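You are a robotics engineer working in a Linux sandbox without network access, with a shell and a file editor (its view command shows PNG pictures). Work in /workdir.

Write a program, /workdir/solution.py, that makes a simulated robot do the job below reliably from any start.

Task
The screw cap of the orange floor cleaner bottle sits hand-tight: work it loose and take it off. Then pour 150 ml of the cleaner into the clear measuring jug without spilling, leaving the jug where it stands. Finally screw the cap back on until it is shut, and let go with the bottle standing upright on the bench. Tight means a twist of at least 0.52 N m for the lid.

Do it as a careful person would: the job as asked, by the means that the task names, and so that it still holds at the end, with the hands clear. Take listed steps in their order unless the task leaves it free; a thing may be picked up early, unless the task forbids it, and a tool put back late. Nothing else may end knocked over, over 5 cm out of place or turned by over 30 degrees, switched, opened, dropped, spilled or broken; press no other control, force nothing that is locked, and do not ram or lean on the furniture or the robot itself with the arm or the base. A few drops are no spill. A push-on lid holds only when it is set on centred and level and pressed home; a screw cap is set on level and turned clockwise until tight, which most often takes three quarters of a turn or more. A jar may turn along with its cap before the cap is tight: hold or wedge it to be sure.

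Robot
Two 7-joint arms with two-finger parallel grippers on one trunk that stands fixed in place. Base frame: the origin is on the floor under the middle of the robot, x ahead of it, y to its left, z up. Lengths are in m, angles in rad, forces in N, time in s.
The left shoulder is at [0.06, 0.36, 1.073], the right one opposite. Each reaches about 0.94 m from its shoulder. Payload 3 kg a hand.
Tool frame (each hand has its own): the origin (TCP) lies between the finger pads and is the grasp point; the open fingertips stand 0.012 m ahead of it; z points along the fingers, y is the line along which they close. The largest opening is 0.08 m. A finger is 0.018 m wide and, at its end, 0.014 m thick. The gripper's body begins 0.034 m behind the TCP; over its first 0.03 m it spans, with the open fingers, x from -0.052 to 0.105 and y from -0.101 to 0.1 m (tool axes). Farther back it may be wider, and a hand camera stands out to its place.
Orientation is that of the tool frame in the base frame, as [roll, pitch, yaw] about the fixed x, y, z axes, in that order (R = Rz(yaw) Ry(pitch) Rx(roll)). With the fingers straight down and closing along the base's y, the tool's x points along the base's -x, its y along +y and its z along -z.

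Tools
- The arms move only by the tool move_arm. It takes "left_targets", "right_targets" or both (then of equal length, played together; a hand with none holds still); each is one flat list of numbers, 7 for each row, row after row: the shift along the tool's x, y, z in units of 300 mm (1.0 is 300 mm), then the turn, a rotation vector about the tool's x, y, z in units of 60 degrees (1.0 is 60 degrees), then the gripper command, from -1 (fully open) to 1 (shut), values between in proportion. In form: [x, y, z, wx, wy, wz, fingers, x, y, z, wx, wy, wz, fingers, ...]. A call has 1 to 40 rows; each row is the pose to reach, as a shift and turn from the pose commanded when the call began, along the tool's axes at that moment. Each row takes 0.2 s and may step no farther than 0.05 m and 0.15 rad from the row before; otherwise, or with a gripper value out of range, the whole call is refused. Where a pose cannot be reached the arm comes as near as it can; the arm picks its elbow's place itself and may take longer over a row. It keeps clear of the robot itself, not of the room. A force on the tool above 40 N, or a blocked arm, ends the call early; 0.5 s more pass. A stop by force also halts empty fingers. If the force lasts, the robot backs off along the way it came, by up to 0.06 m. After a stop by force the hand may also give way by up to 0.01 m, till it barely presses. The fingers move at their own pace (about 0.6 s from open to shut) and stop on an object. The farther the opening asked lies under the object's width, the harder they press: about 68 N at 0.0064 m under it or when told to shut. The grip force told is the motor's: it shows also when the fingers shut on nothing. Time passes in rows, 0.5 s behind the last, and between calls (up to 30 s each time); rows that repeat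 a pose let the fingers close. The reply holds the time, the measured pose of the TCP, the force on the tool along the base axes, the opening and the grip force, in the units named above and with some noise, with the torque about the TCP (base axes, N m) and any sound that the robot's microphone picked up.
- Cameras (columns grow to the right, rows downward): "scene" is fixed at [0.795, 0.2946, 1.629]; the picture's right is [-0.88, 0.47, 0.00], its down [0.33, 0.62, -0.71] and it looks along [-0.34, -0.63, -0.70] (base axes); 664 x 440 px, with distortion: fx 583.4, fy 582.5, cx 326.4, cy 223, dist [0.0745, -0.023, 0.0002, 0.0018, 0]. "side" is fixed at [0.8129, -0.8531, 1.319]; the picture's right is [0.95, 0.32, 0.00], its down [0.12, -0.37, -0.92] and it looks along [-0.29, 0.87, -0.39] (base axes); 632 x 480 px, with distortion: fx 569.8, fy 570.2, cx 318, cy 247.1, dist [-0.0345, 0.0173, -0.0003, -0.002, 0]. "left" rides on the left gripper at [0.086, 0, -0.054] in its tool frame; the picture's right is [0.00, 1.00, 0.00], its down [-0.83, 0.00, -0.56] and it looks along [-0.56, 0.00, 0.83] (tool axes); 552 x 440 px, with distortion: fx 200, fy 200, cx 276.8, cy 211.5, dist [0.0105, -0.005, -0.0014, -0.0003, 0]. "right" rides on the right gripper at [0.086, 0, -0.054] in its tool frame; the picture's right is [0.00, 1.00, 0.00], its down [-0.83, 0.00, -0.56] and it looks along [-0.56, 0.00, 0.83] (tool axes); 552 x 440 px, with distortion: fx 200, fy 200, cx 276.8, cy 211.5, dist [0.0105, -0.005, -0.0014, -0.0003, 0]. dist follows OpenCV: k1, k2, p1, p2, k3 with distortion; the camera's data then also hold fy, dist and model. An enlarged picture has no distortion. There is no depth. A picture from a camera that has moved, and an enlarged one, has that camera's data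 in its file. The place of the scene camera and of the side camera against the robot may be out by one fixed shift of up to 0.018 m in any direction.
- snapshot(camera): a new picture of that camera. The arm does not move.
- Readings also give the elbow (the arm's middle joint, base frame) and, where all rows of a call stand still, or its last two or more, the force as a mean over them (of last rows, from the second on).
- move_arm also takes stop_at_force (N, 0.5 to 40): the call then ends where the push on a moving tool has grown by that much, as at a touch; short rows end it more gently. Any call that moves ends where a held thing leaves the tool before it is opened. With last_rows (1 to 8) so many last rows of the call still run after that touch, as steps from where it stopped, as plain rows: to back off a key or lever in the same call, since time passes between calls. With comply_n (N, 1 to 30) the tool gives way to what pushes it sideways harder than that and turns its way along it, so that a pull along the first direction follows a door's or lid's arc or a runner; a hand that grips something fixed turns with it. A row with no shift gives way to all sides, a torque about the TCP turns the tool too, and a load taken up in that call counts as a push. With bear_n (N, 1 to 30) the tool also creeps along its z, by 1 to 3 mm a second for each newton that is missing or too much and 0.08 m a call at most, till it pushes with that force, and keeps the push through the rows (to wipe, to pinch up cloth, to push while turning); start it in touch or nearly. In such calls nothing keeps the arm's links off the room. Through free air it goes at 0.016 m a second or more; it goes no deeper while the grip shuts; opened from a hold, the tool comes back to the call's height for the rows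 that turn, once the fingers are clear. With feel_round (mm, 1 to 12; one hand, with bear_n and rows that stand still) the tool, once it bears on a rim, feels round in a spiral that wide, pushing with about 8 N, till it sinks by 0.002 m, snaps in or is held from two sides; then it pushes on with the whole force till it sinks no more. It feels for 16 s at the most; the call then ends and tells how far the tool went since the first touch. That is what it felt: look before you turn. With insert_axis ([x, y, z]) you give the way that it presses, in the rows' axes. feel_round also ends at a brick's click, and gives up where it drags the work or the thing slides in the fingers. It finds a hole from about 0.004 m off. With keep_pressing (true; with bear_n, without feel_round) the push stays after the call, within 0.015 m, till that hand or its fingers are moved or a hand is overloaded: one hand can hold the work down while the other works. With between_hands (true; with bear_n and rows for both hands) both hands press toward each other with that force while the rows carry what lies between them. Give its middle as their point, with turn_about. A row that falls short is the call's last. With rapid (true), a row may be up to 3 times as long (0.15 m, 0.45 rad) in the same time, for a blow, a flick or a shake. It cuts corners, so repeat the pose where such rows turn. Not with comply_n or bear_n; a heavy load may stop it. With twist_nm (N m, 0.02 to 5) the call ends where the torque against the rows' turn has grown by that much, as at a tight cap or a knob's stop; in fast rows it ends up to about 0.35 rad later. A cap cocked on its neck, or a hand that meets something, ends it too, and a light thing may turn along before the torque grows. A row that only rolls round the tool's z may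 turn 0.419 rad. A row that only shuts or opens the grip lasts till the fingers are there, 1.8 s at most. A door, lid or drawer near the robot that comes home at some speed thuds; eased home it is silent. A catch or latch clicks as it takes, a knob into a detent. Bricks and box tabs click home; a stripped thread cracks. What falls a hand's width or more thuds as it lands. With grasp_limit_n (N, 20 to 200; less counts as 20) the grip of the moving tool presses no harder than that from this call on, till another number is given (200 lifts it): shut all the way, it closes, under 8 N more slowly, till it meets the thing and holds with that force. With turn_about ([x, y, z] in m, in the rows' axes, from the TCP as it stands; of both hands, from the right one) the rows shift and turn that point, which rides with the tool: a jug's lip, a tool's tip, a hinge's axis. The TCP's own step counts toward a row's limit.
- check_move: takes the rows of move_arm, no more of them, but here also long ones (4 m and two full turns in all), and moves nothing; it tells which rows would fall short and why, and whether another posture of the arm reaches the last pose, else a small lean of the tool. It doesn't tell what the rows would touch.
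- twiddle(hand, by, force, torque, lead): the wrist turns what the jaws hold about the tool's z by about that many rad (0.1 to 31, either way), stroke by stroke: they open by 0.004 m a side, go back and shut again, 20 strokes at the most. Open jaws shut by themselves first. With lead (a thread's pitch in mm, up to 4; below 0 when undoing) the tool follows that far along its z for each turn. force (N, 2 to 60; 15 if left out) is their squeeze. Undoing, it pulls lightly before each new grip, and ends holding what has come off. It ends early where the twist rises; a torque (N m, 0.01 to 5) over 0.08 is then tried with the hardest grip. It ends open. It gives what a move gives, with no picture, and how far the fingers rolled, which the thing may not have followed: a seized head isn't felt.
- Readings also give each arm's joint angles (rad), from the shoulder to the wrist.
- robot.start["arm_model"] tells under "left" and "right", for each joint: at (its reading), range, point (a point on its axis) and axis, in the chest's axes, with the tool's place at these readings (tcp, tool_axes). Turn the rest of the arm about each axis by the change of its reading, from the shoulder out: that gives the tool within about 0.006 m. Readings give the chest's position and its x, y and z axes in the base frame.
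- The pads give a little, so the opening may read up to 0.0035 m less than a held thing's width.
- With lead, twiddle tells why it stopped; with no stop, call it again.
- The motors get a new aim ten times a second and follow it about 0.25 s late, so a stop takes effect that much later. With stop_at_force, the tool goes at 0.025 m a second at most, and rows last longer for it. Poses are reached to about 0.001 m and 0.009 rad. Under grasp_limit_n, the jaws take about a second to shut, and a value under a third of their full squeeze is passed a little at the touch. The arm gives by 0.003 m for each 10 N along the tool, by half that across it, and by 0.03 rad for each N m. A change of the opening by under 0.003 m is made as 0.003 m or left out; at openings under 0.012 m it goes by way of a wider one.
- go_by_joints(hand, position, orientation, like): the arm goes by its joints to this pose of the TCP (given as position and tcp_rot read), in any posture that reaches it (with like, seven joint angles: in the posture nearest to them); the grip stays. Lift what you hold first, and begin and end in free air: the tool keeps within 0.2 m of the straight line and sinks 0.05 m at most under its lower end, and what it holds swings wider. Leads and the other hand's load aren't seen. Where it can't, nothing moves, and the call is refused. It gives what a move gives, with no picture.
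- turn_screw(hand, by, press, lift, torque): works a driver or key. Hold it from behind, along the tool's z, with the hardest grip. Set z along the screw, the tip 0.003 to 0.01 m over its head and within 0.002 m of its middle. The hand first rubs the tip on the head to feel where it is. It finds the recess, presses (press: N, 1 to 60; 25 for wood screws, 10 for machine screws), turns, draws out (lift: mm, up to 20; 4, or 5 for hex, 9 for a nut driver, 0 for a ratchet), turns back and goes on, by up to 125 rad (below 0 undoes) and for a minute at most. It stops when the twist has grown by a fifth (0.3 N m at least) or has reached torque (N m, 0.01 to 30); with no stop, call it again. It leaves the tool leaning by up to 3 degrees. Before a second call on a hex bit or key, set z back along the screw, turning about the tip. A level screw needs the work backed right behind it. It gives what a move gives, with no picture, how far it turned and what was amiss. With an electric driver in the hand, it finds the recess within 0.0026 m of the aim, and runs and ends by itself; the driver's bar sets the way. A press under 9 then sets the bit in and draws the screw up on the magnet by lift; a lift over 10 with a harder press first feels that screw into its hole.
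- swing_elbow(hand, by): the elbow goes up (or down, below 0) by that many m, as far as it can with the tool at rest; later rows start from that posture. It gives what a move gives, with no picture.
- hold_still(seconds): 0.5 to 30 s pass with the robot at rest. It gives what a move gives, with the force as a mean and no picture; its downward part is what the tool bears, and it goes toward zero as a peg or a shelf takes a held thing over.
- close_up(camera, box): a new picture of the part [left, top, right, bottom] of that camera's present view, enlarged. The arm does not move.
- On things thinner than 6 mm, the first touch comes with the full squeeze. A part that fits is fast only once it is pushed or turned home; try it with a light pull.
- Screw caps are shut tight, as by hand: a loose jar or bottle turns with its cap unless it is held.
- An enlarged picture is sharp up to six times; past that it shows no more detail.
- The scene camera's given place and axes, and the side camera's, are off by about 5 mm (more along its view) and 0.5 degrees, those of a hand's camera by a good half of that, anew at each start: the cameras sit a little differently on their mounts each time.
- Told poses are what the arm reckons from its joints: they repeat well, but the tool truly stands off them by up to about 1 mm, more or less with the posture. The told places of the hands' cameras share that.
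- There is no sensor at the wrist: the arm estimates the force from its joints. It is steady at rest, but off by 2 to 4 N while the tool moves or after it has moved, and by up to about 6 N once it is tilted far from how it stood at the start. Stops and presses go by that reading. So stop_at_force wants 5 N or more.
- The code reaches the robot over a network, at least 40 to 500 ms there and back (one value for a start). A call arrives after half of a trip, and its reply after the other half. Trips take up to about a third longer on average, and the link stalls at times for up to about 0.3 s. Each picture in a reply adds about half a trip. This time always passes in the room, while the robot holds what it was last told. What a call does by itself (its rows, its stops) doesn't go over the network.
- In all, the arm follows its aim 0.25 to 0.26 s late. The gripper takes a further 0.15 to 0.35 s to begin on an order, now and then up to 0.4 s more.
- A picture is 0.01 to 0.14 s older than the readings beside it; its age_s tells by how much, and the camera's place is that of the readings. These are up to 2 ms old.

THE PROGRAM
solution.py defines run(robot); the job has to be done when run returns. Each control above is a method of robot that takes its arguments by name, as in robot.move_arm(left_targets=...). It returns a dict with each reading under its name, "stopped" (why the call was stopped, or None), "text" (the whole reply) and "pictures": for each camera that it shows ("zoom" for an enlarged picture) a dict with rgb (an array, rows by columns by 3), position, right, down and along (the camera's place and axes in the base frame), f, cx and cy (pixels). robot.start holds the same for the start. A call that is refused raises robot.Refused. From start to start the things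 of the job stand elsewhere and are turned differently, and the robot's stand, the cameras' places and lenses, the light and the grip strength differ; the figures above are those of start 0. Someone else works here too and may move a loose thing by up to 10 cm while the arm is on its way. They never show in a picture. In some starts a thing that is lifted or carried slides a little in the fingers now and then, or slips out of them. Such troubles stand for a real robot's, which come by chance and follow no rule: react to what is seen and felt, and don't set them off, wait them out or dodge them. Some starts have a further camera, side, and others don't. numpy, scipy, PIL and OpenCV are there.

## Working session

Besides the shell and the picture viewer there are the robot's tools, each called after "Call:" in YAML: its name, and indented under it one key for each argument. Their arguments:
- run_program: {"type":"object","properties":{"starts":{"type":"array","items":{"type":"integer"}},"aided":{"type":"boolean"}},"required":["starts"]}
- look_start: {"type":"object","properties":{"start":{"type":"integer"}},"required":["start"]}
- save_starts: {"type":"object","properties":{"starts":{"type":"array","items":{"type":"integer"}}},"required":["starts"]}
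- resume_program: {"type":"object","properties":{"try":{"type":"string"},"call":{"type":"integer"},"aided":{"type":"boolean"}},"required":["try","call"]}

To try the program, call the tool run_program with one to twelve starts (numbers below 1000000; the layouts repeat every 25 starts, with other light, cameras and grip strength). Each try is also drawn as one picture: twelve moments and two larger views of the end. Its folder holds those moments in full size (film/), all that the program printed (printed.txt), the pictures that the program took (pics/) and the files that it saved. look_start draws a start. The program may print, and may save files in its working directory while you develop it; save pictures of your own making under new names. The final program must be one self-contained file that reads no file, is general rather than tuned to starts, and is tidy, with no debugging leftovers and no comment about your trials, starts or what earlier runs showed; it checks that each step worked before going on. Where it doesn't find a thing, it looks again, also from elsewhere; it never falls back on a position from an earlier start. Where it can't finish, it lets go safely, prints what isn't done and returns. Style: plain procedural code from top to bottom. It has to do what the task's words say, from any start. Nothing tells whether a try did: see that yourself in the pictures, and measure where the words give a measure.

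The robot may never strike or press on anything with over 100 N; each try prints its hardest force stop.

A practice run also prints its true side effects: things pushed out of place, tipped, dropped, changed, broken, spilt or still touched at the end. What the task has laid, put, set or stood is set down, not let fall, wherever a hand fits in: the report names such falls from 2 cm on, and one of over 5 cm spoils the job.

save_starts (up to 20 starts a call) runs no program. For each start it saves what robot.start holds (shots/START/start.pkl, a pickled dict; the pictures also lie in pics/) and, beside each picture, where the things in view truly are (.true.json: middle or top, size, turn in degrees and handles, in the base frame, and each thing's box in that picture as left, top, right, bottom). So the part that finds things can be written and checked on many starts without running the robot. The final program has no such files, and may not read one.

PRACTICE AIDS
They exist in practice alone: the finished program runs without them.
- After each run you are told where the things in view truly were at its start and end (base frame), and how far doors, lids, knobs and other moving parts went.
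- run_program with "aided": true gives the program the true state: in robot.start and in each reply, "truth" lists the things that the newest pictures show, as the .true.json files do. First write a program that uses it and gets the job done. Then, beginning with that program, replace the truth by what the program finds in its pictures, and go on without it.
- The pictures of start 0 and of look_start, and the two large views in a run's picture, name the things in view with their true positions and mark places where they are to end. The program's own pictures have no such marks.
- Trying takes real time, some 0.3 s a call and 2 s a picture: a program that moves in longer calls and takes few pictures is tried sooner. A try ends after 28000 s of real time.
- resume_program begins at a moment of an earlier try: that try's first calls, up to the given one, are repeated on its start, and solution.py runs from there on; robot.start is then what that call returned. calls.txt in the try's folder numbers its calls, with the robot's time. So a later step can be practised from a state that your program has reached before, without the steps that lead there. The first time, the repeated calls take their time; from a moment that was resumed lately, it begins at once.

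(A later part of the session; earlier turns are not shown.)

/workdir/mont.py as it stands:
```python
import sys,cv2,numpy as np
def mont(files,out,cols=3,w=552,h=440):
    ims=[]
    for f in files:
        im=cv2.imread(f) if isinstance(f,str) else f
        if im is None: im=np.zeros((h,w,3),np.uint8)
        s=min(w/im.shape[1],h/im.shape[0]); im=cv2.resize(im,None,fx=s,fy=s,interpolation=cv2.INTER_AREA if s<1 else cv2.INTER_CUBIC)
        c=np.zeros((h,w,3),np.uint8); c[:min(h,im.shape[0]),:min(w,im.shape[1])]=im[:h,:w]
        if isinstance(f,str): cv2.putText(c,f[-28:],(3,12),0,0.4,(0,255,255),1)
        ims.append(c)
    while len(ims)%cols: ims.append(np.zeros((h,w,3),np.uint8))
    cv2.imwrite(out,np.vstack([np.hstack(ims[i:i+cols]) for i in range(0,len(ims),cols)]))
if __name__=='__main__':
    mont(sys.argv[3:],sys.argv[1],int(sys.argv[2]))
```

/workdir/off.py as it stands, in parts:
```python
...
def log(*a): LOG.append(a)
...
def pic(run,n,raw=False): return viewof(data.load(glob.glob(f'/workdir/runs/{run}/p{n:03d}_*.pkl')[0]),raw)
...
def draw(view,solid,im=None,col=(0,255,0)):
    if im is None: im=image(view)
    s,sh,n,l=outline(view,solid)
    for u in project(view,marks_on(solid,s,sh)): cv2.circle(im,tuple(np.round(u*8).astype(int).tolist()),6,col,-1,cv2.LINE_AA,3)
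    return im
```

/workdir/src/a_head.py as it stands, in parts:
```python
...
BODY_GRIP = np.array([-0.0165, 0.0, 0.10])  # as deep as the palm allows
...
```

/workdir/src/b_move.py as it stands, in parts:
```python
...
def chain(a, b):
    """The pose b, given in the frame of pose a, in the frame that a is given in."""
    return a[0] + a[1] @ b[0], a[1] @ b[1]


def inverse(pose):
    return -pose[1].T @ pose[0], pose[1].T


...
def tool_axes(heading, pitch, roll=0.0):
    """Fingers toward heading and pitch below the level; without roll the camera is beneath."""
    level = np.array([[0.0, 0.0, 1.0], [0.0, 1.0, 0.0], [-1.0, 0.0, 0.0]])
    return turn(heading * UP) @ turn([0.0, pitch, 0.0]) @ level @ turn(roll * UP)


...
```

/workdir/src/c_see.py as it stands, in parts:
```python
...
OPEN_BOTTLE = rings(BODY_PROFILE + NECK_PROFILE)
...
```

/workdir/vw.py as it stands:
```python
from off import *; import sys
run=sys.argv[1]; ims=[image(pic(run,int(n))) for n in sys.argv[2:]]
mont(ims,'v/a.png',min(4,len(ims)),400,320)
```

Call:
run_program:
  starts: [1,5,8,17,21,10,12,13]
  aided: true

```text
start 1: the program ran to its end; ended at 477 s after 264 calls; force stops 0; side effects: none; picture: runs/031_start1/film.png
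truly, at the start (base frame, m): floor cleaner bottle middle [0.789, 0.212, 0.884], turned 7.0 degrees; measuring jug middle [0.659, -0.28, 0.832], turned -105.0 degrees; lid middle [0.789, 0.212, 0.999], turned 7.0 degrees
truly, at the end (base frame, m): floor cleaner bottle middle [0.642, 0.102, 0.884], turned -1.0 degrees; measuring jug middle [0.659, -0.28, 0.832], turned -105.0 degrees; lid middle [0.642, 0.102, 1.0], turned -89.0 degrees; returned shampoo flip lid middle [0.865, 0.385, 0.945], turned to -0.0 degrees (shut 0.0, open 150.0); hand scanner middle [0.94, 0.14, 0.844], turned 90.0 degrees; scanner trigger middle [0.942, 0.14, 0.866], slid to -0.0 (shut 0.0, open 0.005)
truly, parts that move: returned shampoo flip lid turns from 0 (shut) to 150 (open) degrees: -0 at the start, -0 to -0 on the way, -0 at the end; blue shampoo flip lid turns from 0 (shut) to 150 (open) degrees: -0 at the start, -0 to -0 on the way, -0 at the end; scanner trigger slides from 0 (shut) to 5 (open) mm: -0 at the start, -0 to -0 on the way, -0 at the end; print key slides from 0 (shut) to 2 (open) mm: -0 at the start, -0 to -0 on the way, -0 at the end; printer power key slides from 0 (shut) to 2 (open) mm: -0 at the start, -0 to -0 on the way, -0 at the end; check scale tare button slides from 0 (shut) to 2 (open) mm: -0 at the start, -0 to -0 on the way, -0 at the end; printer lid turns from 0 (shut) to 105 (open) degrees: -0 at the start, -0 to -0 on the way, -0 at the end; pink shampoo flip lid turns from 0 (shut) to 150 (open) degrees: -0 at the start, -0 to -0 on the way, -0 at the end
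The jug holds 147 ml.
Done.

start 5: the program ran to its end; ended at 436 s after 279 calls; force stops 0; side effects: none; picture: runs/031_start5/film.png
truly, at the start (base frame, m): floor cleaner bottle middle [0.724, -0.037, 0.884], turned 110.0 degrees; measuring jug middle [0.835, -0.227, 0.832], turned -5.0 degrees; lid middle [0.724, -0.037, 0.999], turned 110.0 degrees
truly, at the end (base frame, m): floor cleaner bottle middle [0.736, 0.102, 0.884], turned 177.0 degrees; measuring jug middle [0.835, -0.227, 0.832], turned -5.0 degrees; lid middle [0.736, 0.102, 1.0], turned 83.0 degrees; returned shampoo flip lid middle [0.965, 0.385, 0.945], turned to -0.0 degrees (shut 0.0, open 150.0); hand scanner middle [1.04, 0.14, 0.844], turned 90.0 degrees; scanner trigger middle [1.042, 0.14, 0.866], slid to -0.0 (shut 0.0, open 0.005)
truly, parts that move: scanner trigger slides from 0 (shut) to 5 (open) mm: -0 at the start, -0 to -0 on the way, -0 at the end; returned shampoo flip lid turns from 0 (shut) to 150 (open) degrees: -0 at the start, -0 to -0 on the way, -0 at the end; printer lid turns from 0 (shut) to 105 (open) degrees: -0 at the start, -0 to -0 on the way, -0 at the end; blue shampoo flip lid turns from 0 (shut) to 150 (open) degrees: -0 at the start, -0 to -0 on the way, -0 at the end; pink shampoo flip lid turns from 0 (shut) to 150 (open) degrees: -0 at the start, -0 to -0 on the way, -0 at the end; print key slides from 0 (shut) to 2 (open) mm: -0 at the start, -0 to -0 on the way, -0 at the end
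The jug holds 148 ml.
Done.

start 8: the program ran to its end; ended at 433 s after 284 calls; force stops 0; side effects: none; picture: runs/031_start8/film.png
truly, at the start (base frame, m): floor cleaner bottle middle [0.655, 0.32, 0.884], turned -121.0 degrees; measuring jug middle [0.635, -0.225, 0.832], turned -172.0 degrees; lid middle [0.655, 0.32, 0.999], turned -121.0 degrees
truly, at the end (base frame, m): floor cleaner bottle middle [0.642, 0.102, 0.884], turned 180.0 degrees; measuring jug middle [0.635, -0.225, 0.832], turned -172.0 degrees; lid middle [0.642, 0.102, 0.999], turned 88.0 degrees; hand scanner middle [0.94, 0.19, 0.844], turned 90.0 degrees; scanner trigger middle [0.942, 0.19, 0.866], slid to -0.0 (shut 0.0, open 0.005)
truly, parts that move: blue shampoo flip lid turns from 0 (shut) to 150 (open) degrees: -0 at the start, -0 to -0 on the way, -0 at the end; returned shampoo flip lid turns from 0 (shut) to 150 (open) degrees: -0 at the start, -0 to -0 on the way, -0 at the end; scanner trigger slides from 0 (shut) to 5 (open) mm: -0 at the start, -0 to -0 on the way, -0 at the end; print key slides from 0 (shut) to 2 (open) mm: -0 at the start, -0 to -0 on the way, -0 at the end; printer power key slides from 0 (shut) to 2 (open) mm: -0 at the start, -0 to -0 on the way, -0 at the end; printer lid turns from 0 (shut) to 105 (open) degrees: -0 at the start, -0 to -0 on the way, -0 at the end
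The jug holds 148 ml.
Done.

start 17: the program ran to its end; ended at 563 s after 381 calls; force stops 0; side effects: none; picture: runs/031_start17/film.png
truly, at the start (base frame, m): floor cleaner bottle middle [0.788, 0.337, 0.884], turned -18.0 degrees; measuring jug middle [0.739, 0.068, 0.832], turned 115.0 degrees
truly, at the end (base frame, m): floor cleaner bottle middle [0.69, 0.233, 0.884], turned -1.0 degrees; measuring jug middle [0.739, 0.068, 0.832], turned 115.0 degrees; lid middle [0.69, 0.233, 1.0], turned -122.0 degrees; returned shampoo flip lid middle [0.915, 0.435, 0.945], turned to -0.0 degrees (shut 0.0, open 150.0); returned shampoo bottle middle [0.915, 0.435, 0.85], turned -90.0 degrees; hand scanner middle [0.99, 0.19, 0.844], turned 90.0 degrees; scanner trigger middle [0.992, 0.19, 0.866], slid to -0.0 (shut 0.0, open 0.005)
truly, parts that move: returned shampoo flip lid turns from 0 (shut) to 150 (open) degrees: -0 at the start, -0 to -0 on the way, -0 at the end; scanner trigger slides from 0 (shut) to 5 (open) mm: -0 at the start, -0 to -0 on the way, -0 at the end; printer power key slides from 0 (shut) to 2 (open) mm: -0 at the start, -0 to -0 on the way, -0 at the end; printer lid turns from 0 (shut) to 105 (open) degrees: -0 at the start, -0 to -0 on the way, -0 at the end; print key slides from 0 (shut) to 2 (open) mm: -0 at the start, -0 to -0 on the way, -0 at the end; blue shampoo flip lid turns from 0 (shut) to 150 (open) degrees: -0 at the start, -0 to -0 on the way, -0 at the end
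Pouring failed: the jug and the bottle do not stay in place.
Not done: pour 150 ml.

start 21: the program ran to its end; ended at 444 s after 290 calls; force stops 0; side effects: none; picture: runs/031_start21/film.png
truly, at the start (base frame, m): floor cleaner bottle middle [0.774, 0.116, 0.884], turned 149.0 degrees; measuring jug middle [0.693, -0.5, 0.832], turned -87.0 degrees; lid middle [0.774, 0.116, 0.999], turned 149.0 degrees; returned shampoo flip lid middle [0.915, 0.385, 0.945], turned to -0.0 degrees (shut 0.0, open 150.0)
truly, at the end (base frame, m): floor cleaner bottle middle [0.688, 0.101, 0.884], turned 174.0 degrees; measuring jug middle [0.693, -0.5, 0.832], turned -87.0 degrees; lid middle [0.688, 0.101, 1.0], turned 80.0 degrees; returned shampoo flip lid middle [0.915, 0.385, 0.945], turned to -0.0 degrees (shut 0.0, open 150.0); hand scanner middle [0.99, 0.14, 0.844], turned 90.0 degrees; scanner trigger middle [0.992, 0.14, 0.866], slid to -0.0 (shut 0.0, open 0.005)
truly, parts that move: returned shampoo flip lid turns from 0 (shut) to 150 (open) degrees: -0 at the start, -0 to -0 on the way, -0 at the end; scanner trigger slides from 0 (shut) to 5 (open) mm: -0 at the start, -0 to -0 on the way, -0 at the end; check scale tare button slides from 0 (shut) to 2 (open) mm: -0 at the start, -0 to -0 on the way, -0 at the end; print key slides from 0 (shut) to 2 (open) mm: -0 at the start, -0 to -0 on the way, -0 at the end; printer power key slides from 0 (shut) to 2 (open) mm: -0 at the start, -0 to -0 on the way, -0 at the end; printer lid turns from 0 (shut) to 105 (open) degrees: -0 at the start, -0 to -0 on the way, -0 at the end; blue shampoo flip lid turns from 0 (shut) to 150 (open) degrees: -0 at the start, -0 to -0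 on the way, -0 at the end
The jug holds 148 ml.
Done.

start 10: the program ran to its end; ended at 571 s after 310 calls; force stops 0; side effects: none; picture: runs/031_start10/film.png
truly, at the start (base frame, m): floor cleaner bottle middle [0.697, 0.105, 0.884], turned -105.0 degrees; measuring jug middle [0.763, -0.276, 0.832], turned 123.0 degrees; lid middle [0.697, 0.105, 0.999], turned -105.0 degrees; returned shampoo flip lid middle [0.915, 0.385, 0.945], turned to -0.0 degrees (shut 0.0, open 150.0)
truly, at the end (base frame, m): floor cleaner bottle middle [0.687, 0.102, 0.884], turned 179.0 degrees; measuring jug middle [0.763, -0.276, 0.832], turned 123.0 degrees; lid middle [0.687, 0.102, 1.0], turned 128.0 degrees; returned shampoo flip lid middle [0.915, 0.385, 0.945], turned to -0.0 degrees (shut 0.0, open 150.0); hand scanner middle [0.99, 0.14, 0.844], turned 90.0 degrees
truly, parts that move: returned shampoo flip lid turns from 0 (shut) to 150 (open) degrees: -0 at the start, -0 to -0 on the way, -0 at the end; print key slides from 0 (shut) to 2 (open) mm: -0 at the start, -0 to -0 on the way, -0 at the end; printer lid turns from 0 (shut) to 105 (open) degrees: -0 at the start, -0 to -0 on the way, -0 at the end; blue shampoo flip lid turns from 0 (shut) to 150 (open) degrees: -0 at the start, -0 to -0 on the way, -0 at the end; pink shampoo flip lid turns from 0 (shut) to 150 (open) degrees: -0 at the start, -0 to -0 on the way, -0 at the end; pink shampoo flip lid turns from 0 (shut) to 150 (open) degrees: -0 at the start, -0 to -0 on the way, -0 at the end; pink shampoo flip lid turns from 0 (shut) to 150 (open) degrees: 0 at the start, 0 to 0 on the way, 0 at the end
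The jug holds 150 ml.
Done.

start 12: the program ran to its end; ended at 1063 s after 501 calls; force stops 0; side effects: none; picture: runs/031_start12/film.png
truly, at the start (base frame, m): floor cleaner bottle middle [0.734, 0.395, 0.884], turned -160.0 degrees; measuring jug middle [0.799, -0.185, 0.832], turned 47.0 degrees; lid middle [0.734, 0.395, 0.999], turned -160.0 degrees
truly, at the end (base frame, m): floor cleaner bottle middle [0.694, 0.102, 0.884], turned -180.0 degrees; measuring jug middle [0.799, -0.185, 0.832], turned 47.0 degrees; lid middle [0.694, 0.102, 1.0], turned -15.0 degrees; returned shampoo flip lid middle [0.915, 0.385, 0.945], turned to -0.0 degrees (shut 0.0, open 150.0); hand scanner middle [0.99, 0.14, 0.844], turned 90.0 degrees; scanner trigger middle [0.992, 0.14, 0.866], slid to -0.0 (shut 0.0, open 0.005)
truly, parts that move: returned shampoo flip lid turns from 0 (shut) to 150 (open) degrees: -0 at the start, -0 to -0 on the way, -0 at the end; print key slides from 0 (shut) to 2 (open) mm: -0 at the start, -0 to -0 on the way, -0 at the end; printer power key slides from 0 (shut) to 2 (open) mm: -0 at the start, -0 to -0 on the way, -0 at the end; scanner trigger slides from 0 (shut) to 5 (open) mm: -0 at the start, -0 to -0 on the way, -0 at the end; printer lid turns from 0 (shut) to 105 (open) degrees: -0 at the start, -0 to -0 on the way, -0 at the end; blue shampoo flip lid turns from 0 (shut) to 150 (open) degrees: -0 at the start, -0 to -0 on the way, -0 at the end; pink shampoo flip lid turns from 0 (shut) to 150 (open) degrees: -0 at the start, -0 to -0 on the way, -0 at the end; pink shampoo flip lid turns from 0 (shut) to 150 (open) degrees: -0 at the start, -0 to -0 on the way, -0 at the end
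The jug holds 149 ml.
Done.

start 13: the program ran to its end; ended at 387 s after 262 calls; force stops 0; side effects: none; picture: runs/031_start13/film.png
truly, at the start (base frame, m): floor cleaner bottle middle [0.773, 0.098, 0.884], turned -167.0 degrees; measuring jug middle [0.701, -0.175, 0.832], turned 28.0 degrees; lid middle [0.773, 0.098, 0.999], turned -167.0 degrees
truly, at the end (base frame, m): floor cleaner bottle middle [0.641, 0.121, 0.884], turned 180.0 degrees; measuring jug middle [0.701, -0.175, 0.832], turned 28.0 degrees; lid middle [0.641, 0.121, 1.0], turned 95.0 degrees; returned shampoo flip lid middle [0.865, 0.385, 0.945], turned to -0.0 degrees (shut 0.0, open 150.0); hand scanner middle [0.94, 0.14, 0.844], turned 90.0 degrees
truly, parts that move: returned shampoo flip lid turns from 0 (shut) to 150 (open) degrees: -0 at the start, -0 to -0 on the way, -0 at the end; blue shampoo flip lid turns from 0 (shut) to 150 (open) degrees: -0 at the start, -0 to -0 on the way, -0 at the end; check scale tare button slides from 0 (shut) to 2 (open) mm: -0 at the start, -0 to -0 on the way, -0 at the end; pink shampoo flip lid turns from 0 (shut) to 150 (open) degrees: -0 at the start, -0 to -0 on the way, -0 at the end; pink shampoo flip lid turns from 0 (shut) to 150 (open) degrees: 0 at the start, 0 to 0 on the way, 0 at the end; print key slides from 0 (shut) to 2 (open) mm: -0 at the start, -0 to -0 on the way, -0 at the end; printer lid turns from 0 (shut) to 105 (open) degrees: -0 at the start, -0 to -0 on the way, -0 at the end; scanner trigger slides from 0 (shut) to 5 (open) mm: -0 at the start, -0 to -0 on the way, -0 at the end
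The jug holds 148 ml.
Done.
```

```bash
cd /workdir; python3 sm.py runs/031_*
```

```text
031_start1 edge 0.558 neck[0.7,0.1,0.0] neck[0.7,0.2,0.1] z0.4/0.62 roll-4.4 39:grip0.57[1.1,-2.0,0.6] 42:grip0.54[0.2,-1.6,0.6] 45:grip0.55[0.8,-1.1,0.9] 48:grip0.58[1.0,0.7,0.5] 51:grip0.58[0.5,0.9,1.4] 54:grip0.59[1.4,-0.3,1.5] onset 89.5 147ml neck[0.7,-0.3,0.0] inhand[0.3,0.9,0.2] z3.1/0.66 roll4.6 z0.2/0.62
031_start10 edge 0.604 neck[-0.3,0.2,0.0] neck[-0.4,0.3,0.0] z0.4/0.61 roll-4.4 27:grip0.59[-0.3,-0.7,0.8] 30:grip0.59[-0.9,-0.1,1.8] 33:grip0.55[-0.4,-1.0,1.4] 36:grip0.52[-0.6,-1.1,1.3] 39:grip0.50[-0.9,-1.2,1.1] 42:grip0.53[-1.0,0.3,1.7] 45:grip0.56[-0.4,-0.5,1.2] 48:grip0.58[-0.9,1.1,1.2] 51:grip0.59[-0.8,2.6,1.4] 54:grip0.59[-0.9,0.7,1.4] onset 91.0 150ml neck[-0.4,0.0,0.0] inhand[-0.5,0.6,-0.0] z3.2/0.65 roll4.4 z2.3/0.58 roll-7.5 inhand[-1.1,0.8,0.0] 95 ONRIM z3.6/0.65 roll4.4 z1.5/0.66
031_start12 edge 0.608 neck[0.7,0.0,0.0] neck[0.7,0.2,0.1] z0.4/0.64 roll-4.4 15 ODD wipe 33:grip0.59[-0.9,-1.7,1.5] 36:grip0.53[-0.2,-1.4,1.6] 39:grip0.52[-0.2,-1.5,2.2] 42:grip0.53[-0.8,-1.9,1.4] 45:grip0.59[-1.7,-0.4,2.1] onset 89.5 149ml neck[0.4,-0.2,0.0] L-LOST@[0.767,0.2981,1.0459] z2.4/0.21 93 ODD tidy [0.7699, 0.2988, 0.76] [-0.0, -0.0, -1.0] 97 ODD tidy [0.6936, 0.2955, 0.76] [-0.0, -0.0, -1.0] 101:cap0.47[-2.4,-9.2,-8.0] 101 ODD tidy [0.7027, 0.3019, 0.76] [0.9046, 0.4263, 0.0] 102:cap0.55[-5.0,-2.1,-8.0] 103:cap0.53[-1.4,-0.4,-8.0] L-LOST@[0.703,0.3002,0.8581] 105 ODD tidy [0.7402, 0.3129, 0.76] [-0.0, -0.0, -1.0] L-LOST@[0.7393,0.3142,0.8424] 109 ODD tidy [0.7387, 0.3152, 0.76] [-0.0, -0.0, -1.0] L-LOST@[0.7382,0.3152,0.8454] 113 ODD tidy [0.7403, 0.3136, 0.76] [-0.0, -0.0, -1.0] 117:cap0.47[-1.4,-8.9,-8.0] 117 ODD tidy [0.6866, 0.3117, 0.76] [0.8934, 0.4493, 0.0] 118:cap0.21[-1.1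,-0.6,-8.0] 119:cap0.49[-0.3,0.1,-8.0] neck[0.6,0.0,0.0] inhand[-0.4,0.6,0.6] z3.2/0.65 roll4.5 z0.5/0.62
031_start13 edge 0.556 neck[-0.6,0.2,-0.0] neck[-0.6,0.3,-0.0] z0.2/0.64 roll-4.4 42:grip0.58[1.2,0.6,1.4] onset 89.5 148ml neck[-0.3,1.1,0.0] inhand[-0.7,0.1,0.1] z3.1/0.66 roll4.6 z0.2/0.63
031_start17 edge 0.606 neck[1.2,0.9,0.1] neck[1.2,0.8,0.1] z0.2/0.63 roll-5.6 36:grip0.58[3.6,-3.8,1.9] 39:grip0.46[4.7,-3.9,1.3] 42:grip0.47[5.9,-5.0,1.7] 45:grip0.47[6.8,-3.5,1.3] 48:grip0.46[7.7,-3.2,1.9] 51:grip0.50[9.2,-6.7,1.6] 73:grip0.56[3.8,-3.9,1.4] 76:grip0.50[5.2,-2.1,1.2] 79:grip0.50[6.1,-3.1,1.0] 82:grip0.51[7.6,-1.0,1.7] 85:grip0.49[8.3,-4.1,2.2] 88:grip0.56[9.7,-7.3,2.1] 110:grip0.56[3.8,-1.3,2.0] 113:grip0.49[5.3,-0.6,1.3] 116:grip0.48[7.2,-0.2,1.0] 119:grip0.48[8.3,0.5,1.7] 122:grip0.48[9.6,-2.0,2.4] 144:grip0.59[3.6,-1.3,1.8] 147:grip0.48[5.5,-0.3,1.2] 150:grip0.47[6.9,-1.2,1.6] 153:grip0.47[7.8,-0.0,1.3] 156:grip0.49[9.3,-1.5,1.3] 157 TROUBLE the jug and the bottle do not stay in place neck[1.4,0.6,0.0] inhand[0.2,1.0,0.8] z3.4/0.67 roll4.0 z0.9/0.66
031_start21 edge 0.6 neck[0.5,0.2,-0.0] neck[0.4,0.2,-0.0] z0.3/0.64 roll-4.5 32:grip0.46[-1.5,-0.4,0.5] 35:grip0.43[-1.5,-0.5,0.4] 38:grip0.45[-1.2,-2.0,0.3] 41:grip0.46[-1.7,-1.4,0.3] 44:grip0.47[-1.6,0.5,0.5] 47:grip0.52[-1.8,-0.0,0.6] 50:grip0.58[-1.9,2.6,0.3] 53:grip0.58[-1.0,3.2,-0.0] 56:grip0.58[-1.5,3.1,0.3] 59:grip0.55[-1.1,2.4,-0.0] 62:grip0.59[-1.5,3.3,0.6] 65:grip0.58[-1.6,2.7,0.7] onset 91.0 148ml neck[0.4,0.0,0.0] inhand[0.3,0.6,0.2] z3.1/0.66 roll4.6 z0.5/0.63
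031_start5 edge 0.65 neck[-0.2,0.7,0.0] neck[-0.3,0.8,0.0] z0.2/0.64 roll-4.5 L-LOST@[0.7869,0.2926,0.8316] 40:grip0.58[0.3,-0.5,0.5] 43:grip0.54[-0.4,0.4,-0.4] 46:grip0.54[-0.7,-0.1,0.1] 49:grip0.56[-0.7,0.4,0.7] onset 89.5 148ml neck[0.7,1.0,0.0] inhand[-0.4,1.0,0.4] 93 ONRIM z3.1/0.67 roll4.8 z0.3/0.63
031_start8 edge 0.556 neck[1.0,-0.1,0.0] neck[0.9,-0.1,0.1] z0.4/0.63 roll-4.4 39:grip0.57[0.0,-0.4,0.9] 42:grip0.58[0.4,1.0,0.6] onset 91.0 148ml neck[1.0,0.2,0.0] inhand[0.2,0.5,-0.7] 95 ONRIM z3.2/0.67 roll4.6 z0.3/0.63
```

```bash
cd /workdir && grep -E "onneck|rolled" runs/031_start10/log.txt | cut -c1-260; echo; grep -E "grip " runs/031_start17/log.txt | head -14 | cut -c1-150; echo; grep -B4 -A1 "left the tool" runs/031_start12/log.txt | cut -c1-135; python3 vw.py 031_start17 27 36 42 51 && cp v/a.png v/b.png && python3 - <<'E'
from off import *
ims=[]
for run,n in (('031_start17',27),('031_start17',36),('031_start17',42),('031_start17',51),('031_start21',35),('031_start21',44)):
    v=pic(run,n); 
    import re
    l=[x for x in open(f'runs/{run}/log.txt') if x.startswith(f'# {n} grip')][0]
    aim=v['d']['aim']['right']; g=(BODY_GRIP,tool_axes(0,0,np.pi)); b=chain(aim,inverse(g))
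    im=draw(v,OPEN_BOTTLE@b[1].T+b[0]); ims.append(im)
mont(ims,'v/a.png',3,480,383)
E
```

```text
# 15 onneck [0.6915, 0.088, 0.9884] 0.6061 OFF [-0.5, 0.0, 0.4] yaw 0 tilt 0.0/1
L t=89 p=[0.6913, 0.0881, 1.0099] F=[0.0, 2.0, -0.2] Tz=-0.05 w=0.0391 q=[0.5, 0.5, -0.1, 1.6, 0.0, 1.1, 1.7] it has come off its thread and is still held EXTRA {'fingers rolled': -4.363, 'strokes': 2}
# 92 onneck [0.6895, 0.1013, 0.9912] 0.6456 OFF [-0.5, 0.3, 0.2] yaw -0 tilt 0.0/0
L t=388 p=[0.6914, 0.1031, 1.003] F=[1.5, 5.6, 1.2] Tz=-0.06 w=0.0592 q=[0.1, 0.5, 0.4, 1.6, -0.2, 1.1, -0.6] the twist at the wrist rose to the torque asked for EXTRA {'fingers rolled': 4.433, 'strokes': 4}
# 94 onneck [0.6765, 0.0998, 0.9903] 0.5762 OFF [-0.5, -0.2, 0.3] yaw -90 tilt 0.0/6
L t=460 p=[0.6852, 0.1002, 1.0146] F=[-0.2, -0.2, -2.0] Tz=-0.23 w=0.0388 q=[0.4, 0.4, -0.0, 1.6, 0.0, 1.1, 1.7] it has come off its thread and is still held EXTRA {'fingers rolled': -7.505, 'strokes': 3}
# 97 onneck [0.6879, 0.1006, 0.9916] 0.6469 OFF [-0.1, -0.4, 0.6] yaw -40 tilt 0.0/1
L t=548 p=[0.6896, 0.101, 1.003] F=[-3.9, 0.8, -0.6] Tz=0.19 w=0.0592 q=[0.1, 0.5, 0.3, 1.6, -0.2, 1.1, -0.9] the twist at the wrist rose to the torque asked for EXTRA {'fingers rolled': 4.433, 'strokes': 4}
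# 99 onneck [0.6979, 0.1012, 0.9895] 0.6561 OFF [-0.1, 0.2, 0.5] yaw 52 tilt 0.0/3

# 17 grip [-0.0165, -0.0002, 0.1006] [0.0031, -0.003, 0.0019] 0.942 OFF [1.1, 0.6, -0.4] yaw 2 tilt 0.2/0
# 18 grip [-0.0164, 0.0009, 0.0994] [0.0002, -0.001, -0.0108] 0.9588 OFF [0.8, -1.1, 0.8] yaw 1 tilt 0.3/0
# 20 grip [-0.0178, 0.0017, 0.0988] [0.0004, -0.0049, -0.0045] 0.9155 OFF [1.5, -2.3, 1.1] yaw 1 tilt 0.2/0
# 24 grip [-0.0174, 0.0019, 0.1009] [-0.0007, -0.0015, -0.0024] 0.8787 OFF [1.5, -3.6, 0.7] yaw 1 tilt 35.0/35
# 27 grip [-0.0176, 0.0014, 0.1018] [0.0006, -0.0011, 0.0045] 0.7845 OFF [1.3, -3.5, 0.4] yaw 1 tilt 55.0/55
# 30 grip [-0.0174, 0.0014, 0.1011] [-0.0015, 0.0028, 0.0033] 0.7265 OFF [1.1, -3.2, 1.4] yaw 0 tilt 62.1/62
# 33 grip [-0.0179, 0.0017, 0.101] [-0.004, -0.0025, 0.0058] 0.695 OFF [1.5, -3.2, 1.0] yaw 1 tilt 68.4/68
# 36 grip [-0.0219, 0.002, 0.1031] [-0.003, -0.0734, -0.0038] 0.577 OFF [3.6, -3.8, 1.9] yaw 5 tilt 71.3/71
# 39 grip [-0.0245, 0.0018, 0.1039] [-0.0016, -0.0657, 0.0035] 0.46 OFF [4.7, -3.9, 1.3] yaw 9 tilt 73.9/74
# 42 grip [-0.027, 0.0015, 0.1049] [-0.002, -0.0503, 0.0048] 0.4651 OFF [5.9, -5.0, 1.7] yaw 11 tilt 77.3/77
# 45 grip [-0.0287, 0.0012, 0.1051] [-0.0024, -0.0454, 0.0039] 0.4656 OFF [6.8, -3.5, 1.3] yaw 14 tilt 79.9/79
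# 48 grip [-0.03, 0.0012, 0.1046] [-0.0026, -0.0361, 0.0015] 0.4567 OFF [7.7, -3.2, 1.9] yaw 16 tilt 83.0/82
# 51 grip [-0.033, 0.0021, 0.1086] [-0.0024, -0.0266, -0.0107] 0.4963 OFF [9.2, -6.7, 1.6] yaw 18 tilt 85.0/84
# 54 grip [-0.0178, 0.0024, 0.0984] [0.0003, 0.295, -0.0045] 0.9173 OFF [1.1, -2.7, 0.7] yaw 1 tilt 16.7/17

L t=440 p=[0.7666, 0.2964, 0.7734] F=[0.0, 1.2, -0.7] Tz=0.07 w=0.0799 q=[-0.2, 0.9, 0.4, 1.5, -0.4, 0.8, -1.2] 
L t=444 p=[0.7666, 0.2964, 0.7736] F=[0.3, 1.3, -1.1] Tz=0.07 w=0.0391 q=[-0.2, 0.9, 0.4, 1.5, -0.4, 0.8, -1.2] 
L t=446 p=[0.7669, 0.2969, 0.8597] F=[1.4, 0.2, -0.8] Tz=0.03 w=0.0391 q=[-0.2, 0.8, 0.4, 1.5, -0.4, 0.9, -1.2] 
L t=448 p=[0.7669, 0.2969, 0.8595] F=[1.3, 0.2, -0.8] Tz=0.03 w=0.0391 q=[-0.2, 0.8, 0.4, 1.5, -0.4, 0.9, -1.2] 
L t=451 p=[0.767, 0.2981, 1.0459] F=[1.0, -0.5, -1.8] Tz=0.02 w=0.0354 q=[-0.3, 0.6, 0.5, 1.4, -0.3, 1.3, -1.3] stopped in row 10 (left
L t=452 p=[0.7669, 0.298, 1.0458] F=[1.3, 0.3, -1.9] Tz=0.01 w=0.0796 q=[-0.3, 0.6, 0.5, 1.4, -0.3, 1.3, -1.3] 
--
L t=653 p=[0.7154, 0.3069, 0.8154] F=[0.1, -0.9, -1.3] Tz=0.07 w=0.0799 q=[0.1, 0.9, -0.1, 1.4, 0.2, 1.2, -2.8] 
# 103 cap [0.7016, 0.3006, 0.76] 0.5282 OFF [-1.4, -0.4, -8.0] yaw 51 tilt 0.0/90 lying [0.7035, 0.3015, 0.76] 0.4084 1.0 90
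L t=657 p=[0.7041, 0.3017, 0.7782] F=[-0.7, -1.0, -0.6] Tz=0.01 w=0.0799 q=[0.1, 0.9, -0.1, 1.5, 0.2, 1.1, -2.8] 
L t=661 p=[0.7044, 0.3022, 0.7781] F=[-0.1, 0.3, -0.7] Tz=0.03 w=0.0388 q=[0.1, 0.9, -0.1, 1.5, 0.2, 1.1, -2.8] 
L t=663 p=[0.703, 0.3002, 0.8581] F=[-0.3, -0.8, -0.9] Tz=-0.09 w=0.0350 q=[0.1, 0.7, -0.1, 1.5, 0.2, 1.2, -2.8] stopped in row 9 (left
L t=665 p=[0.7034, 0.3002, 0.8579] F=[-0.4, -0.9, -1.0] Tz=0.00 w=0.0796 q=[0.1, 0.7, -0.1, 1.5, 0.2, 1.2, -2.8] 
--
# 107 cap [0.7398, 0.3137, 0.76] 0.9712 OFF [-0.2, -0.3, 0.0] yaw 47 tilt 0.0/180 lying [0.7431, 0.3158, 0.76] 1.0437 0.6494 180
# 107 hollow 0.5297999978065491
L t=697 p=[0.7398, 0.3133, 0.7783] F=[-0.5, -0.9, -0.3] Tz=0.03 w=0.0796 q=[0.1, 1.0, -0.1, 1.2, 0.1, 1.3, -3.1] 
L t=700 p=[0.7401, 0.3131, 0.778] F=[-0.5, -0.9, -0.2] Tz=0.02 w=0.0384 q=[0.1, 1.0, -0.1, 1.2, 0.1, 1.3, -3.1] 
L t=703 p=[0.7393, 0.3142, 0.8424] F=[-2.2, -1.0, -0.6] Tz=-0.09 w=0.0224 q=[0.1, 0.9, -0.1, 1.2, 0.1, 1.4, -3.1] stopped in row 7 (lef
L t=705 p=[0.7394, 0.3139, 0.8425] F=[-0.5, -0.2, -0.2] Tz=-0.05 w=0.0796 q=[0.1, 0.9, -0.1, 1.2, 0.1, 1.4, -3.1] 
--
# 111 cap [0.7385, 0.316, 0.76] 0.9767 OFF [0.5, 0.0, 0.0] yaw 66 tilt 0.0/180 lying [0.7418, 0.3142, 0.76] -1.0376 0.6407 180
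# 111 hollow 0.5044999718666077
L t=738 p=[0.7388, 0.3152, 0.7784] F=[-1.2, 0.1, -0.1] Tz=-0.06 w=0.0796 q=[0.1, 1.0, -0.1, 1.2, 0.1, 1.3, -3.1] 
L t=742 p=[0.7387, 0.3163, 0.7782] F=[-1.6, -0.1, 0.1] Tz=-0.06 w=0.0384 q=[0.1, 1.0, -0.1, 1.2, 0.1, 1.3, -3.1] 
L t=744 p=[0.7382, 0.3152, 0.8454] F=[-0.1, -0.5, -0.2] Tz=-0.09 w=0.0303 q=[0.1, 0.9, -0.1, 1.2, 0.1, 1.4, -3.1] stopped in row 7 (lef
L t=746 p=[0.7386, 0.3151, 0.845] F=[-0.8, -0.1, -0.5] Tz=-0.05 w=0.0799 q=[0.1, 0.9, -0.1, 1.2, 0.1, 1.4, -3.1] 
```

View /workdir/v/a.png

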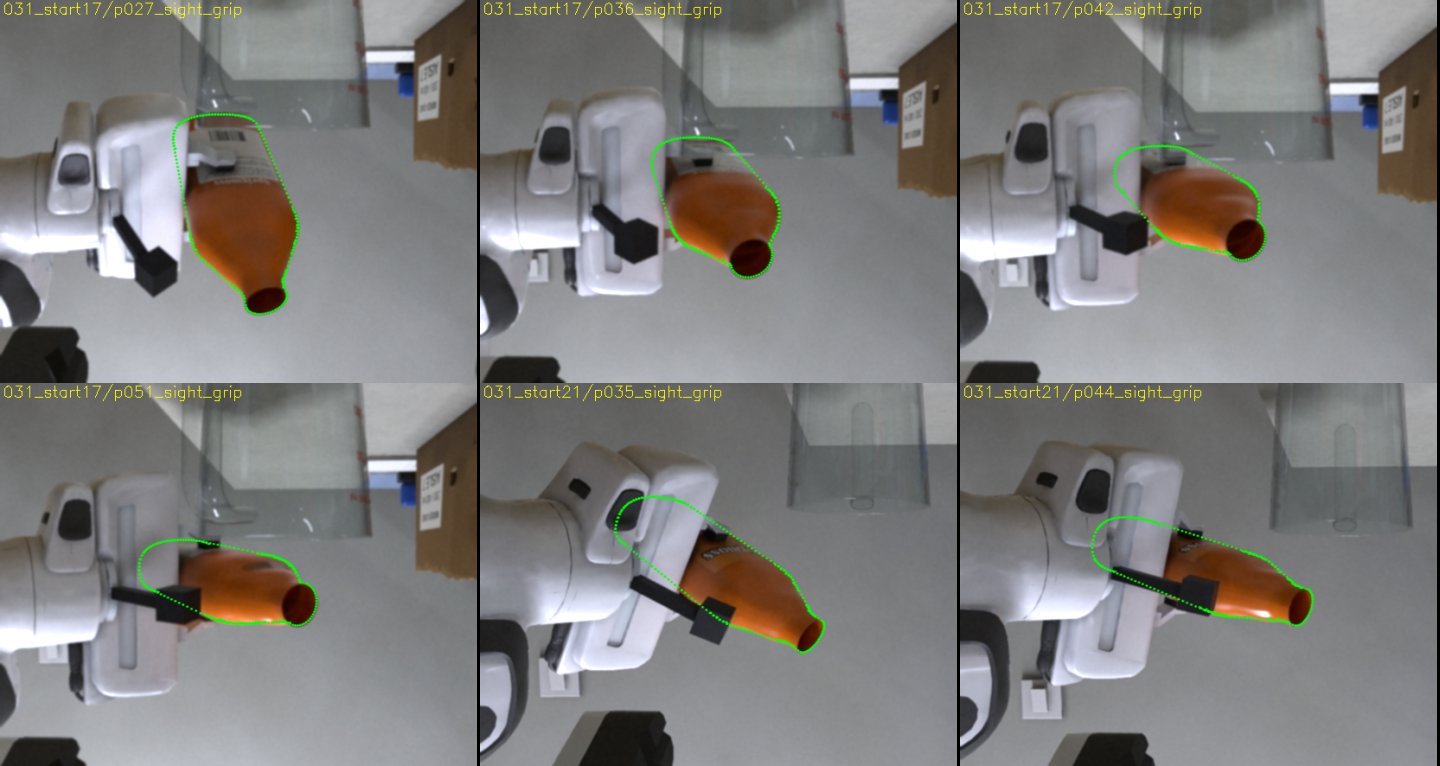

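```bash
cd /workdir && grep -A9 "t=388" runs/031_start10/log.txt | cut -c1-150; grep -B2 -A5 "t=548" runs/031_start10/log.txt | cut -c1-150; for s in 1 5 8 12 13 17 21; do grep onneck runs/031_start$s/log.txt | tail -2 | cut -c1-100; done; grep -h -A3 "rose to" runs/031_start{1,5,8,12,13,17,21}/log.txt | cut -c1-80
```

```text
L t=388 p=[0.6914, 0.1031, 1.003] F=[1.5, 5.6, 1.2] Tz=-0.06 w=0.0592 q=[0.1, 0.5, 0.4, 1.6, -0.2, 1.1, -0.6] the twist at the wrist rose to the torqu
L t=389 p=[0.6898, 0.1012, 1.003] F=[-2.1, 3.6, 1.0] Tz=0.03 w=0.0799 q=[0.1, 0.5, 0.4, 1.6, -0.2, 1.1, -0.6] 
L t=391 p=[0.6901, 0.1008, 1.0703] F=[-0.3, 1.1, 0.3] Tz=-0.15 w=0.0799 q=[0.1, 0.5, 0.4, 1.5, -0.2, 1.2, -0.7] 
L t=394 p=[0.6899, 0.1013, 1.0695] F=[-1.5, 1.2, 0.5] Tz=0.03 w=0.0799 q=[0.1, 0.4, 0.3, 1.5, -0.1, 1.2, -0.0] 
L t=398 p=[0.6897, 0.1012, 1.0705] F=[-0.9, 0.5, 1.1] Tz=0.03 w=0.0799 q=[0.3, 0.4, 0.1, 1.5, -0.0, 1.2, 1.6] 
L t=405 p=[0.6891, 0.1012, 1.0704] F=[0.9, 2.2, 0.2] Tz=0.00 w=0.0799 q=[0.1, 0.4, 0.4, 1.5, -0.2, 1.2, -0.7] 
# 94 onneck [0.6765, 0.0998, 0.9903] 0.5762 OFF [-0.5, -0.2, 0.3] yaw -90 tilt 0.0/6
L t=407 p=[0.6772, 0.0997, 1.0447] F=[-0.1, 1.5, 1.5] Tz=0.03 w=0.0799 q=[0.1, 0.4, 0.3, 1.6, -0.1, 1.2, -0.1] 
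L t=409 p=[0.676, 0.0997, 1.0038] F=[0.6, 1.2, 1.9] Tz=0.17 w=0.0799 q=[0.1, 0.4, 0.3, 1.7, -0.1, 1.1, -0.1] 
L t=411 p=[0.6761, 0.0999, 1.004] F=[0.2, 1.4, 1.9] Tz=0.11 w=0.0391 q=[0.1, 0.4, 0.3, 1.7, -0.1, 1.1, -0.1] 
L t=512 p=[0.6879, 0.1006, 1.0469] F=[1.6, 0.3, -0.6] Tz=0.05 w=0.0799 q=[0.2, 0.4, 0.2, 1.5, -0.1, 1.2, -0.2] 
L t=514 p=[0.6882, 0.1004, 1.0055] F=[-0.2, 0.8, 0.5] Tz=-0.04 w=0.0799 q=[0.2, 0.5, 0.2, 1.6, -0.1, 1.1, -0.1] 
L t=548 p=[0.6896, 0.101, 1.003] F=[-3.9, 0.8, -0.6] Tz=0.19 w=0.0592 q=[0.1, 0.5, 0.3, 1.6, -0.2, 1.1, -0.9] the twist at the wrist rose to the torqu
L t=549 p=[0.6877, 0.0999, 1.0028] F=[-4.5, 0.1, -0.8] Tz=0.14 w=0.0796 q=[0.1, 0.5, 0.3, 1.6, -0.2, 1.1, -0.9] 
L t=551 p=[0.6903, 0.1012, 1.0707] F=[-0.3, 0.7, -1.0] Tz=0.00 w=0.0799 q=[0.1, 0.4, 0.3, 1.5, -0.1, 1.2, -0.9] 
L t=554 p=[0.69, 0.1017, 1.0701] F=[2.0, 0.2, 1.0] Tz=0.07 w=0.0799 q=[0.2, 0.4, 0.2, 1.5, -0.1, 1.2, -0.0] 
L t=559 p=[0.6897, 0.1007, 1.0696] F=[-1.8, 0.2, 0.2] Tz=-0.01 w=0.0799 q=[0.4, 0.4, -0.0, 1.5, 0.0, 1.2, 1.6] 
L t=565 p=[0.6895, 0.1016, 1.0696] F=[2.0, 0.2, -1.0] Tz=-0.15 w=0.0799 q=[0.2, 0.4, 0.3, 1.5, -0.1, 1.2, -0.7] 
# 90 onneck [0.6415, 0.102, 0.9911] 0.6559 OFF [0.5, -0.0, 0.1] yaw 2 tilt 0.0/0
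# 92 onneck [0.6429, 0.1018, 0.9882] 0.6176 OFF [-0.1, -0.2, 0.2] yaw 89 tilt 0.0/0
# 95 onneck [0.7356, 0.1018, 0.9911] 0.6683 OFF [-0.4, 0.8, 0.1] yaw 10 tilt 0.0/0
# 97 onneck [0.7378, 0.1012, 0.9883] 0.6261 OFF [-0.2, 0.2, 0.3] yaw -83 tilt 0.0/0
# 97 onneck [0.6427, 0.1022, 0.9912] 0.6703 OFF [0.7, 0.2, 0.2] yaw 1 tilt 0.0/0
# 99 onneck [0.6446, 0.1019, 0.9883] 0.6277 OFF [0.6, -0.1, 0.3] yaw -88 tilt 0.0/1
# 131 onneck [0.6935, 0.102, 0.9912] 0.6493 OFF [0.5, 0.0, 0.2] yaw -74 tilt 0.0/0
# 133 onneck [0.6935, 0.1021, 0.9885] 0.6202 OFF [0.5, 0.1, 0.5] yaw 15 tilt 0.0/0
# 91 onneck [0.6402, 0.1201, 0.9911] 0.6606 OFF [0.2, 0.1, 0.1] yaw -0 tilt 0.0/0
# 93 onneck [0.6403, 0.1205, 0.9882] 0.6324 OFF [-0.7, 0.5, 0.2] yaw 85 tilt 0.0/0
# 169 onneck [0.6911, 0.2336, 0.9914] 0.667 OFF [1.1, 0.6, 0.4] yaw 34 tilt 0.0/0
# 171 onneck [0.6955, 0.2339, 0.9889] 0.6582 OFF [0.5, 0.9, 0.9] yaw -58 tilt 0.0/1
# 100 onneck [0.6853, 0.1007, 0.9911] 0.6585 OFF [0.3, -0.3, 0.1] yaw 8 tilt 0.0/0
# 102 onneck [0.6878, 0.1001, 0.9885] 0.6346 OFF [-0.2, 0.1, 0.5] yaw -80 tilt 0.0/0
L t=451 p=[0.6424, 0.1016, 1.004] F=[0.4, -1.7, -1.1] Tz=0.07 w=0.0600 q=[-0.0, 
L t=453 p=[0.6424, 0.1016, 1.004] F=[0.5, -1.7, -1.1] Tz=0.07 w=0.0801 q=[-0.0, 
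L t=455 p=[0.6423, 0.1014, 1.0705] F=[0.3, -0.6, -1.2] Tz=-0.12 w=0.0801 q=[-0.0
L t=458 p=[0.6421, 0.1011, 1.07] F=[0.5, 0.6, -0.8] Tz=0.04 w=0.0801 q=[0.0, 0.3
--
L t=412 p=[0.7363, 0.1025, 1.0024] F=[2.1, 2.4, 2.1] Tz=-0.07 w=0.0583 q=[0.2, 0
L t=413 p=[0.7363, 0.1026, 1.0025] F=[2.2, 2.5, 2.1] Tz=-0.04 w=0.0799 q=[0.2, 0
L t=415 p=[0.7362, 0.1025, 1.07] F=[1.3, 2.6, 0.5] Tz=-0.06 w=0.0799 q=[0.2, 0.6
L t=419 p=[0.7367, 0.1031, 1.0704] F=[1.0, 2.5, 1.1] Tz=0.03 w=0.0799 q=[0.2, 0.
--
L t=410 p=[0.6432, 0.1024, 1.0028] F=[-0.4, 1.0, -1.4] Tz=-0.03 w=0.0594 q=[-0.0
L t=412 p=[0.6432, 0.1024, 1.0028] F=[-0.4, 1.1, -1.3] Tz=-0.03 w=0.0801 q=[-0.0
L t=413 p=[0.6435, 0.1017, 1.0704] F=[-0.8, 0.4, -2.5] Tz=-0.07 w=0.0801 q=[-0.0
L t=416 p=[0.6431, 0.1018, 1.0702] F=[-0.3, -0.5, -1.9] Tz=0.08 w=0.0801 q=[0.0,
--
L t=1036 p=[0.6928, 0.1021, 1.0038] F=[0.5, 0.5, -1.1] Tz=-0.04 w=0.0595 q=[0.4,
L t=1037 p=[0.6927, 0.102, 1.0038] F=[0.5, 0.5, -1.1] Tz=-0.06 w=0.0796 q=[0.4, 
L t=1039 p=[0.6932, 0.1021, 1.0702] F=[0.8, -0.5, -2.0] Tz=-0.10 w=0.0796 q=[0.4
L t=1043 p=[0.693, 0.102, 1.0699] F=[1.3, 2.2, -1.2] Tz=-0.13 w=0.0796 q=[0.5, 0
--
L t=364 p=[0.6406, 0.1213, 1.0017] F=[0.9, -0.7, 0.7] Tz=0.01 w=0.0595 q=[-0.1, 
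L t=365 p=[0.6406, 0.1213, 1.0016] F=[1.0, -0.7, 0.5] Tz=0.02 w=0.0800 q=[-0.1, 
L t=367 p=[0.6401, 0.1213, 1.0701] F=[0.8, -1.2, -0.7] Tz=-0.01 w=0.0800 q=[-0.1
L t=370 p=[0.6406, 0.121, 1.0699] F=[2.0, -1.2, 1.9] Tz=-0.09 w=0.0800 q=[0.0, 0
--
L t=541 p=[0.6909, 0.234, 1.0038] F=[1.2, -0.5, -0.6] Tz=-0.01 w=0.0586 q=[-0.7,
L t=542 p=[0.6908, 0.234, 1.0038] F=[1.1, -0.6, -0.6] Tz=0.00 w=0.0794 q=[-0.7, 
L t=543 p=[0.6907, 0.2342, 1.0696] F=[0.1, 0.9, 0.6] Tz=-0.15 w=0.0794 q=[-0.7, 
L t=546 p=[0.6912, 0.234, 1.0699] F=[0.5, -0.9, -1.9] Tz=-0.11 w=0.0794 q=[-0.7,
--
L t=421 p=[0.6865, 0.1022, 1.0033] F=[-0.5, 1.3, 1.4] Tz=0.05 w=0.0586 q=[0.0, 0
L t=422 p=[0.6865, 0.1022, 1.0034] F=[-0.4, 1.3, 1.5] Tz=0.04 w=0.0796 q=[0.0, 0
L t=424 p=[0.6864, 0.1023, 1.07] F=[-0.9, 0.4, -0.3] Tz=-0.03 w=0.0796 q=[0.0, 0
L t=427 p=[0.6861, 0.102, 1.0696] F=[-0.1, 1.0, 0.2] Tz=0.11 w=0.0796 q=[0.1, 0.
```

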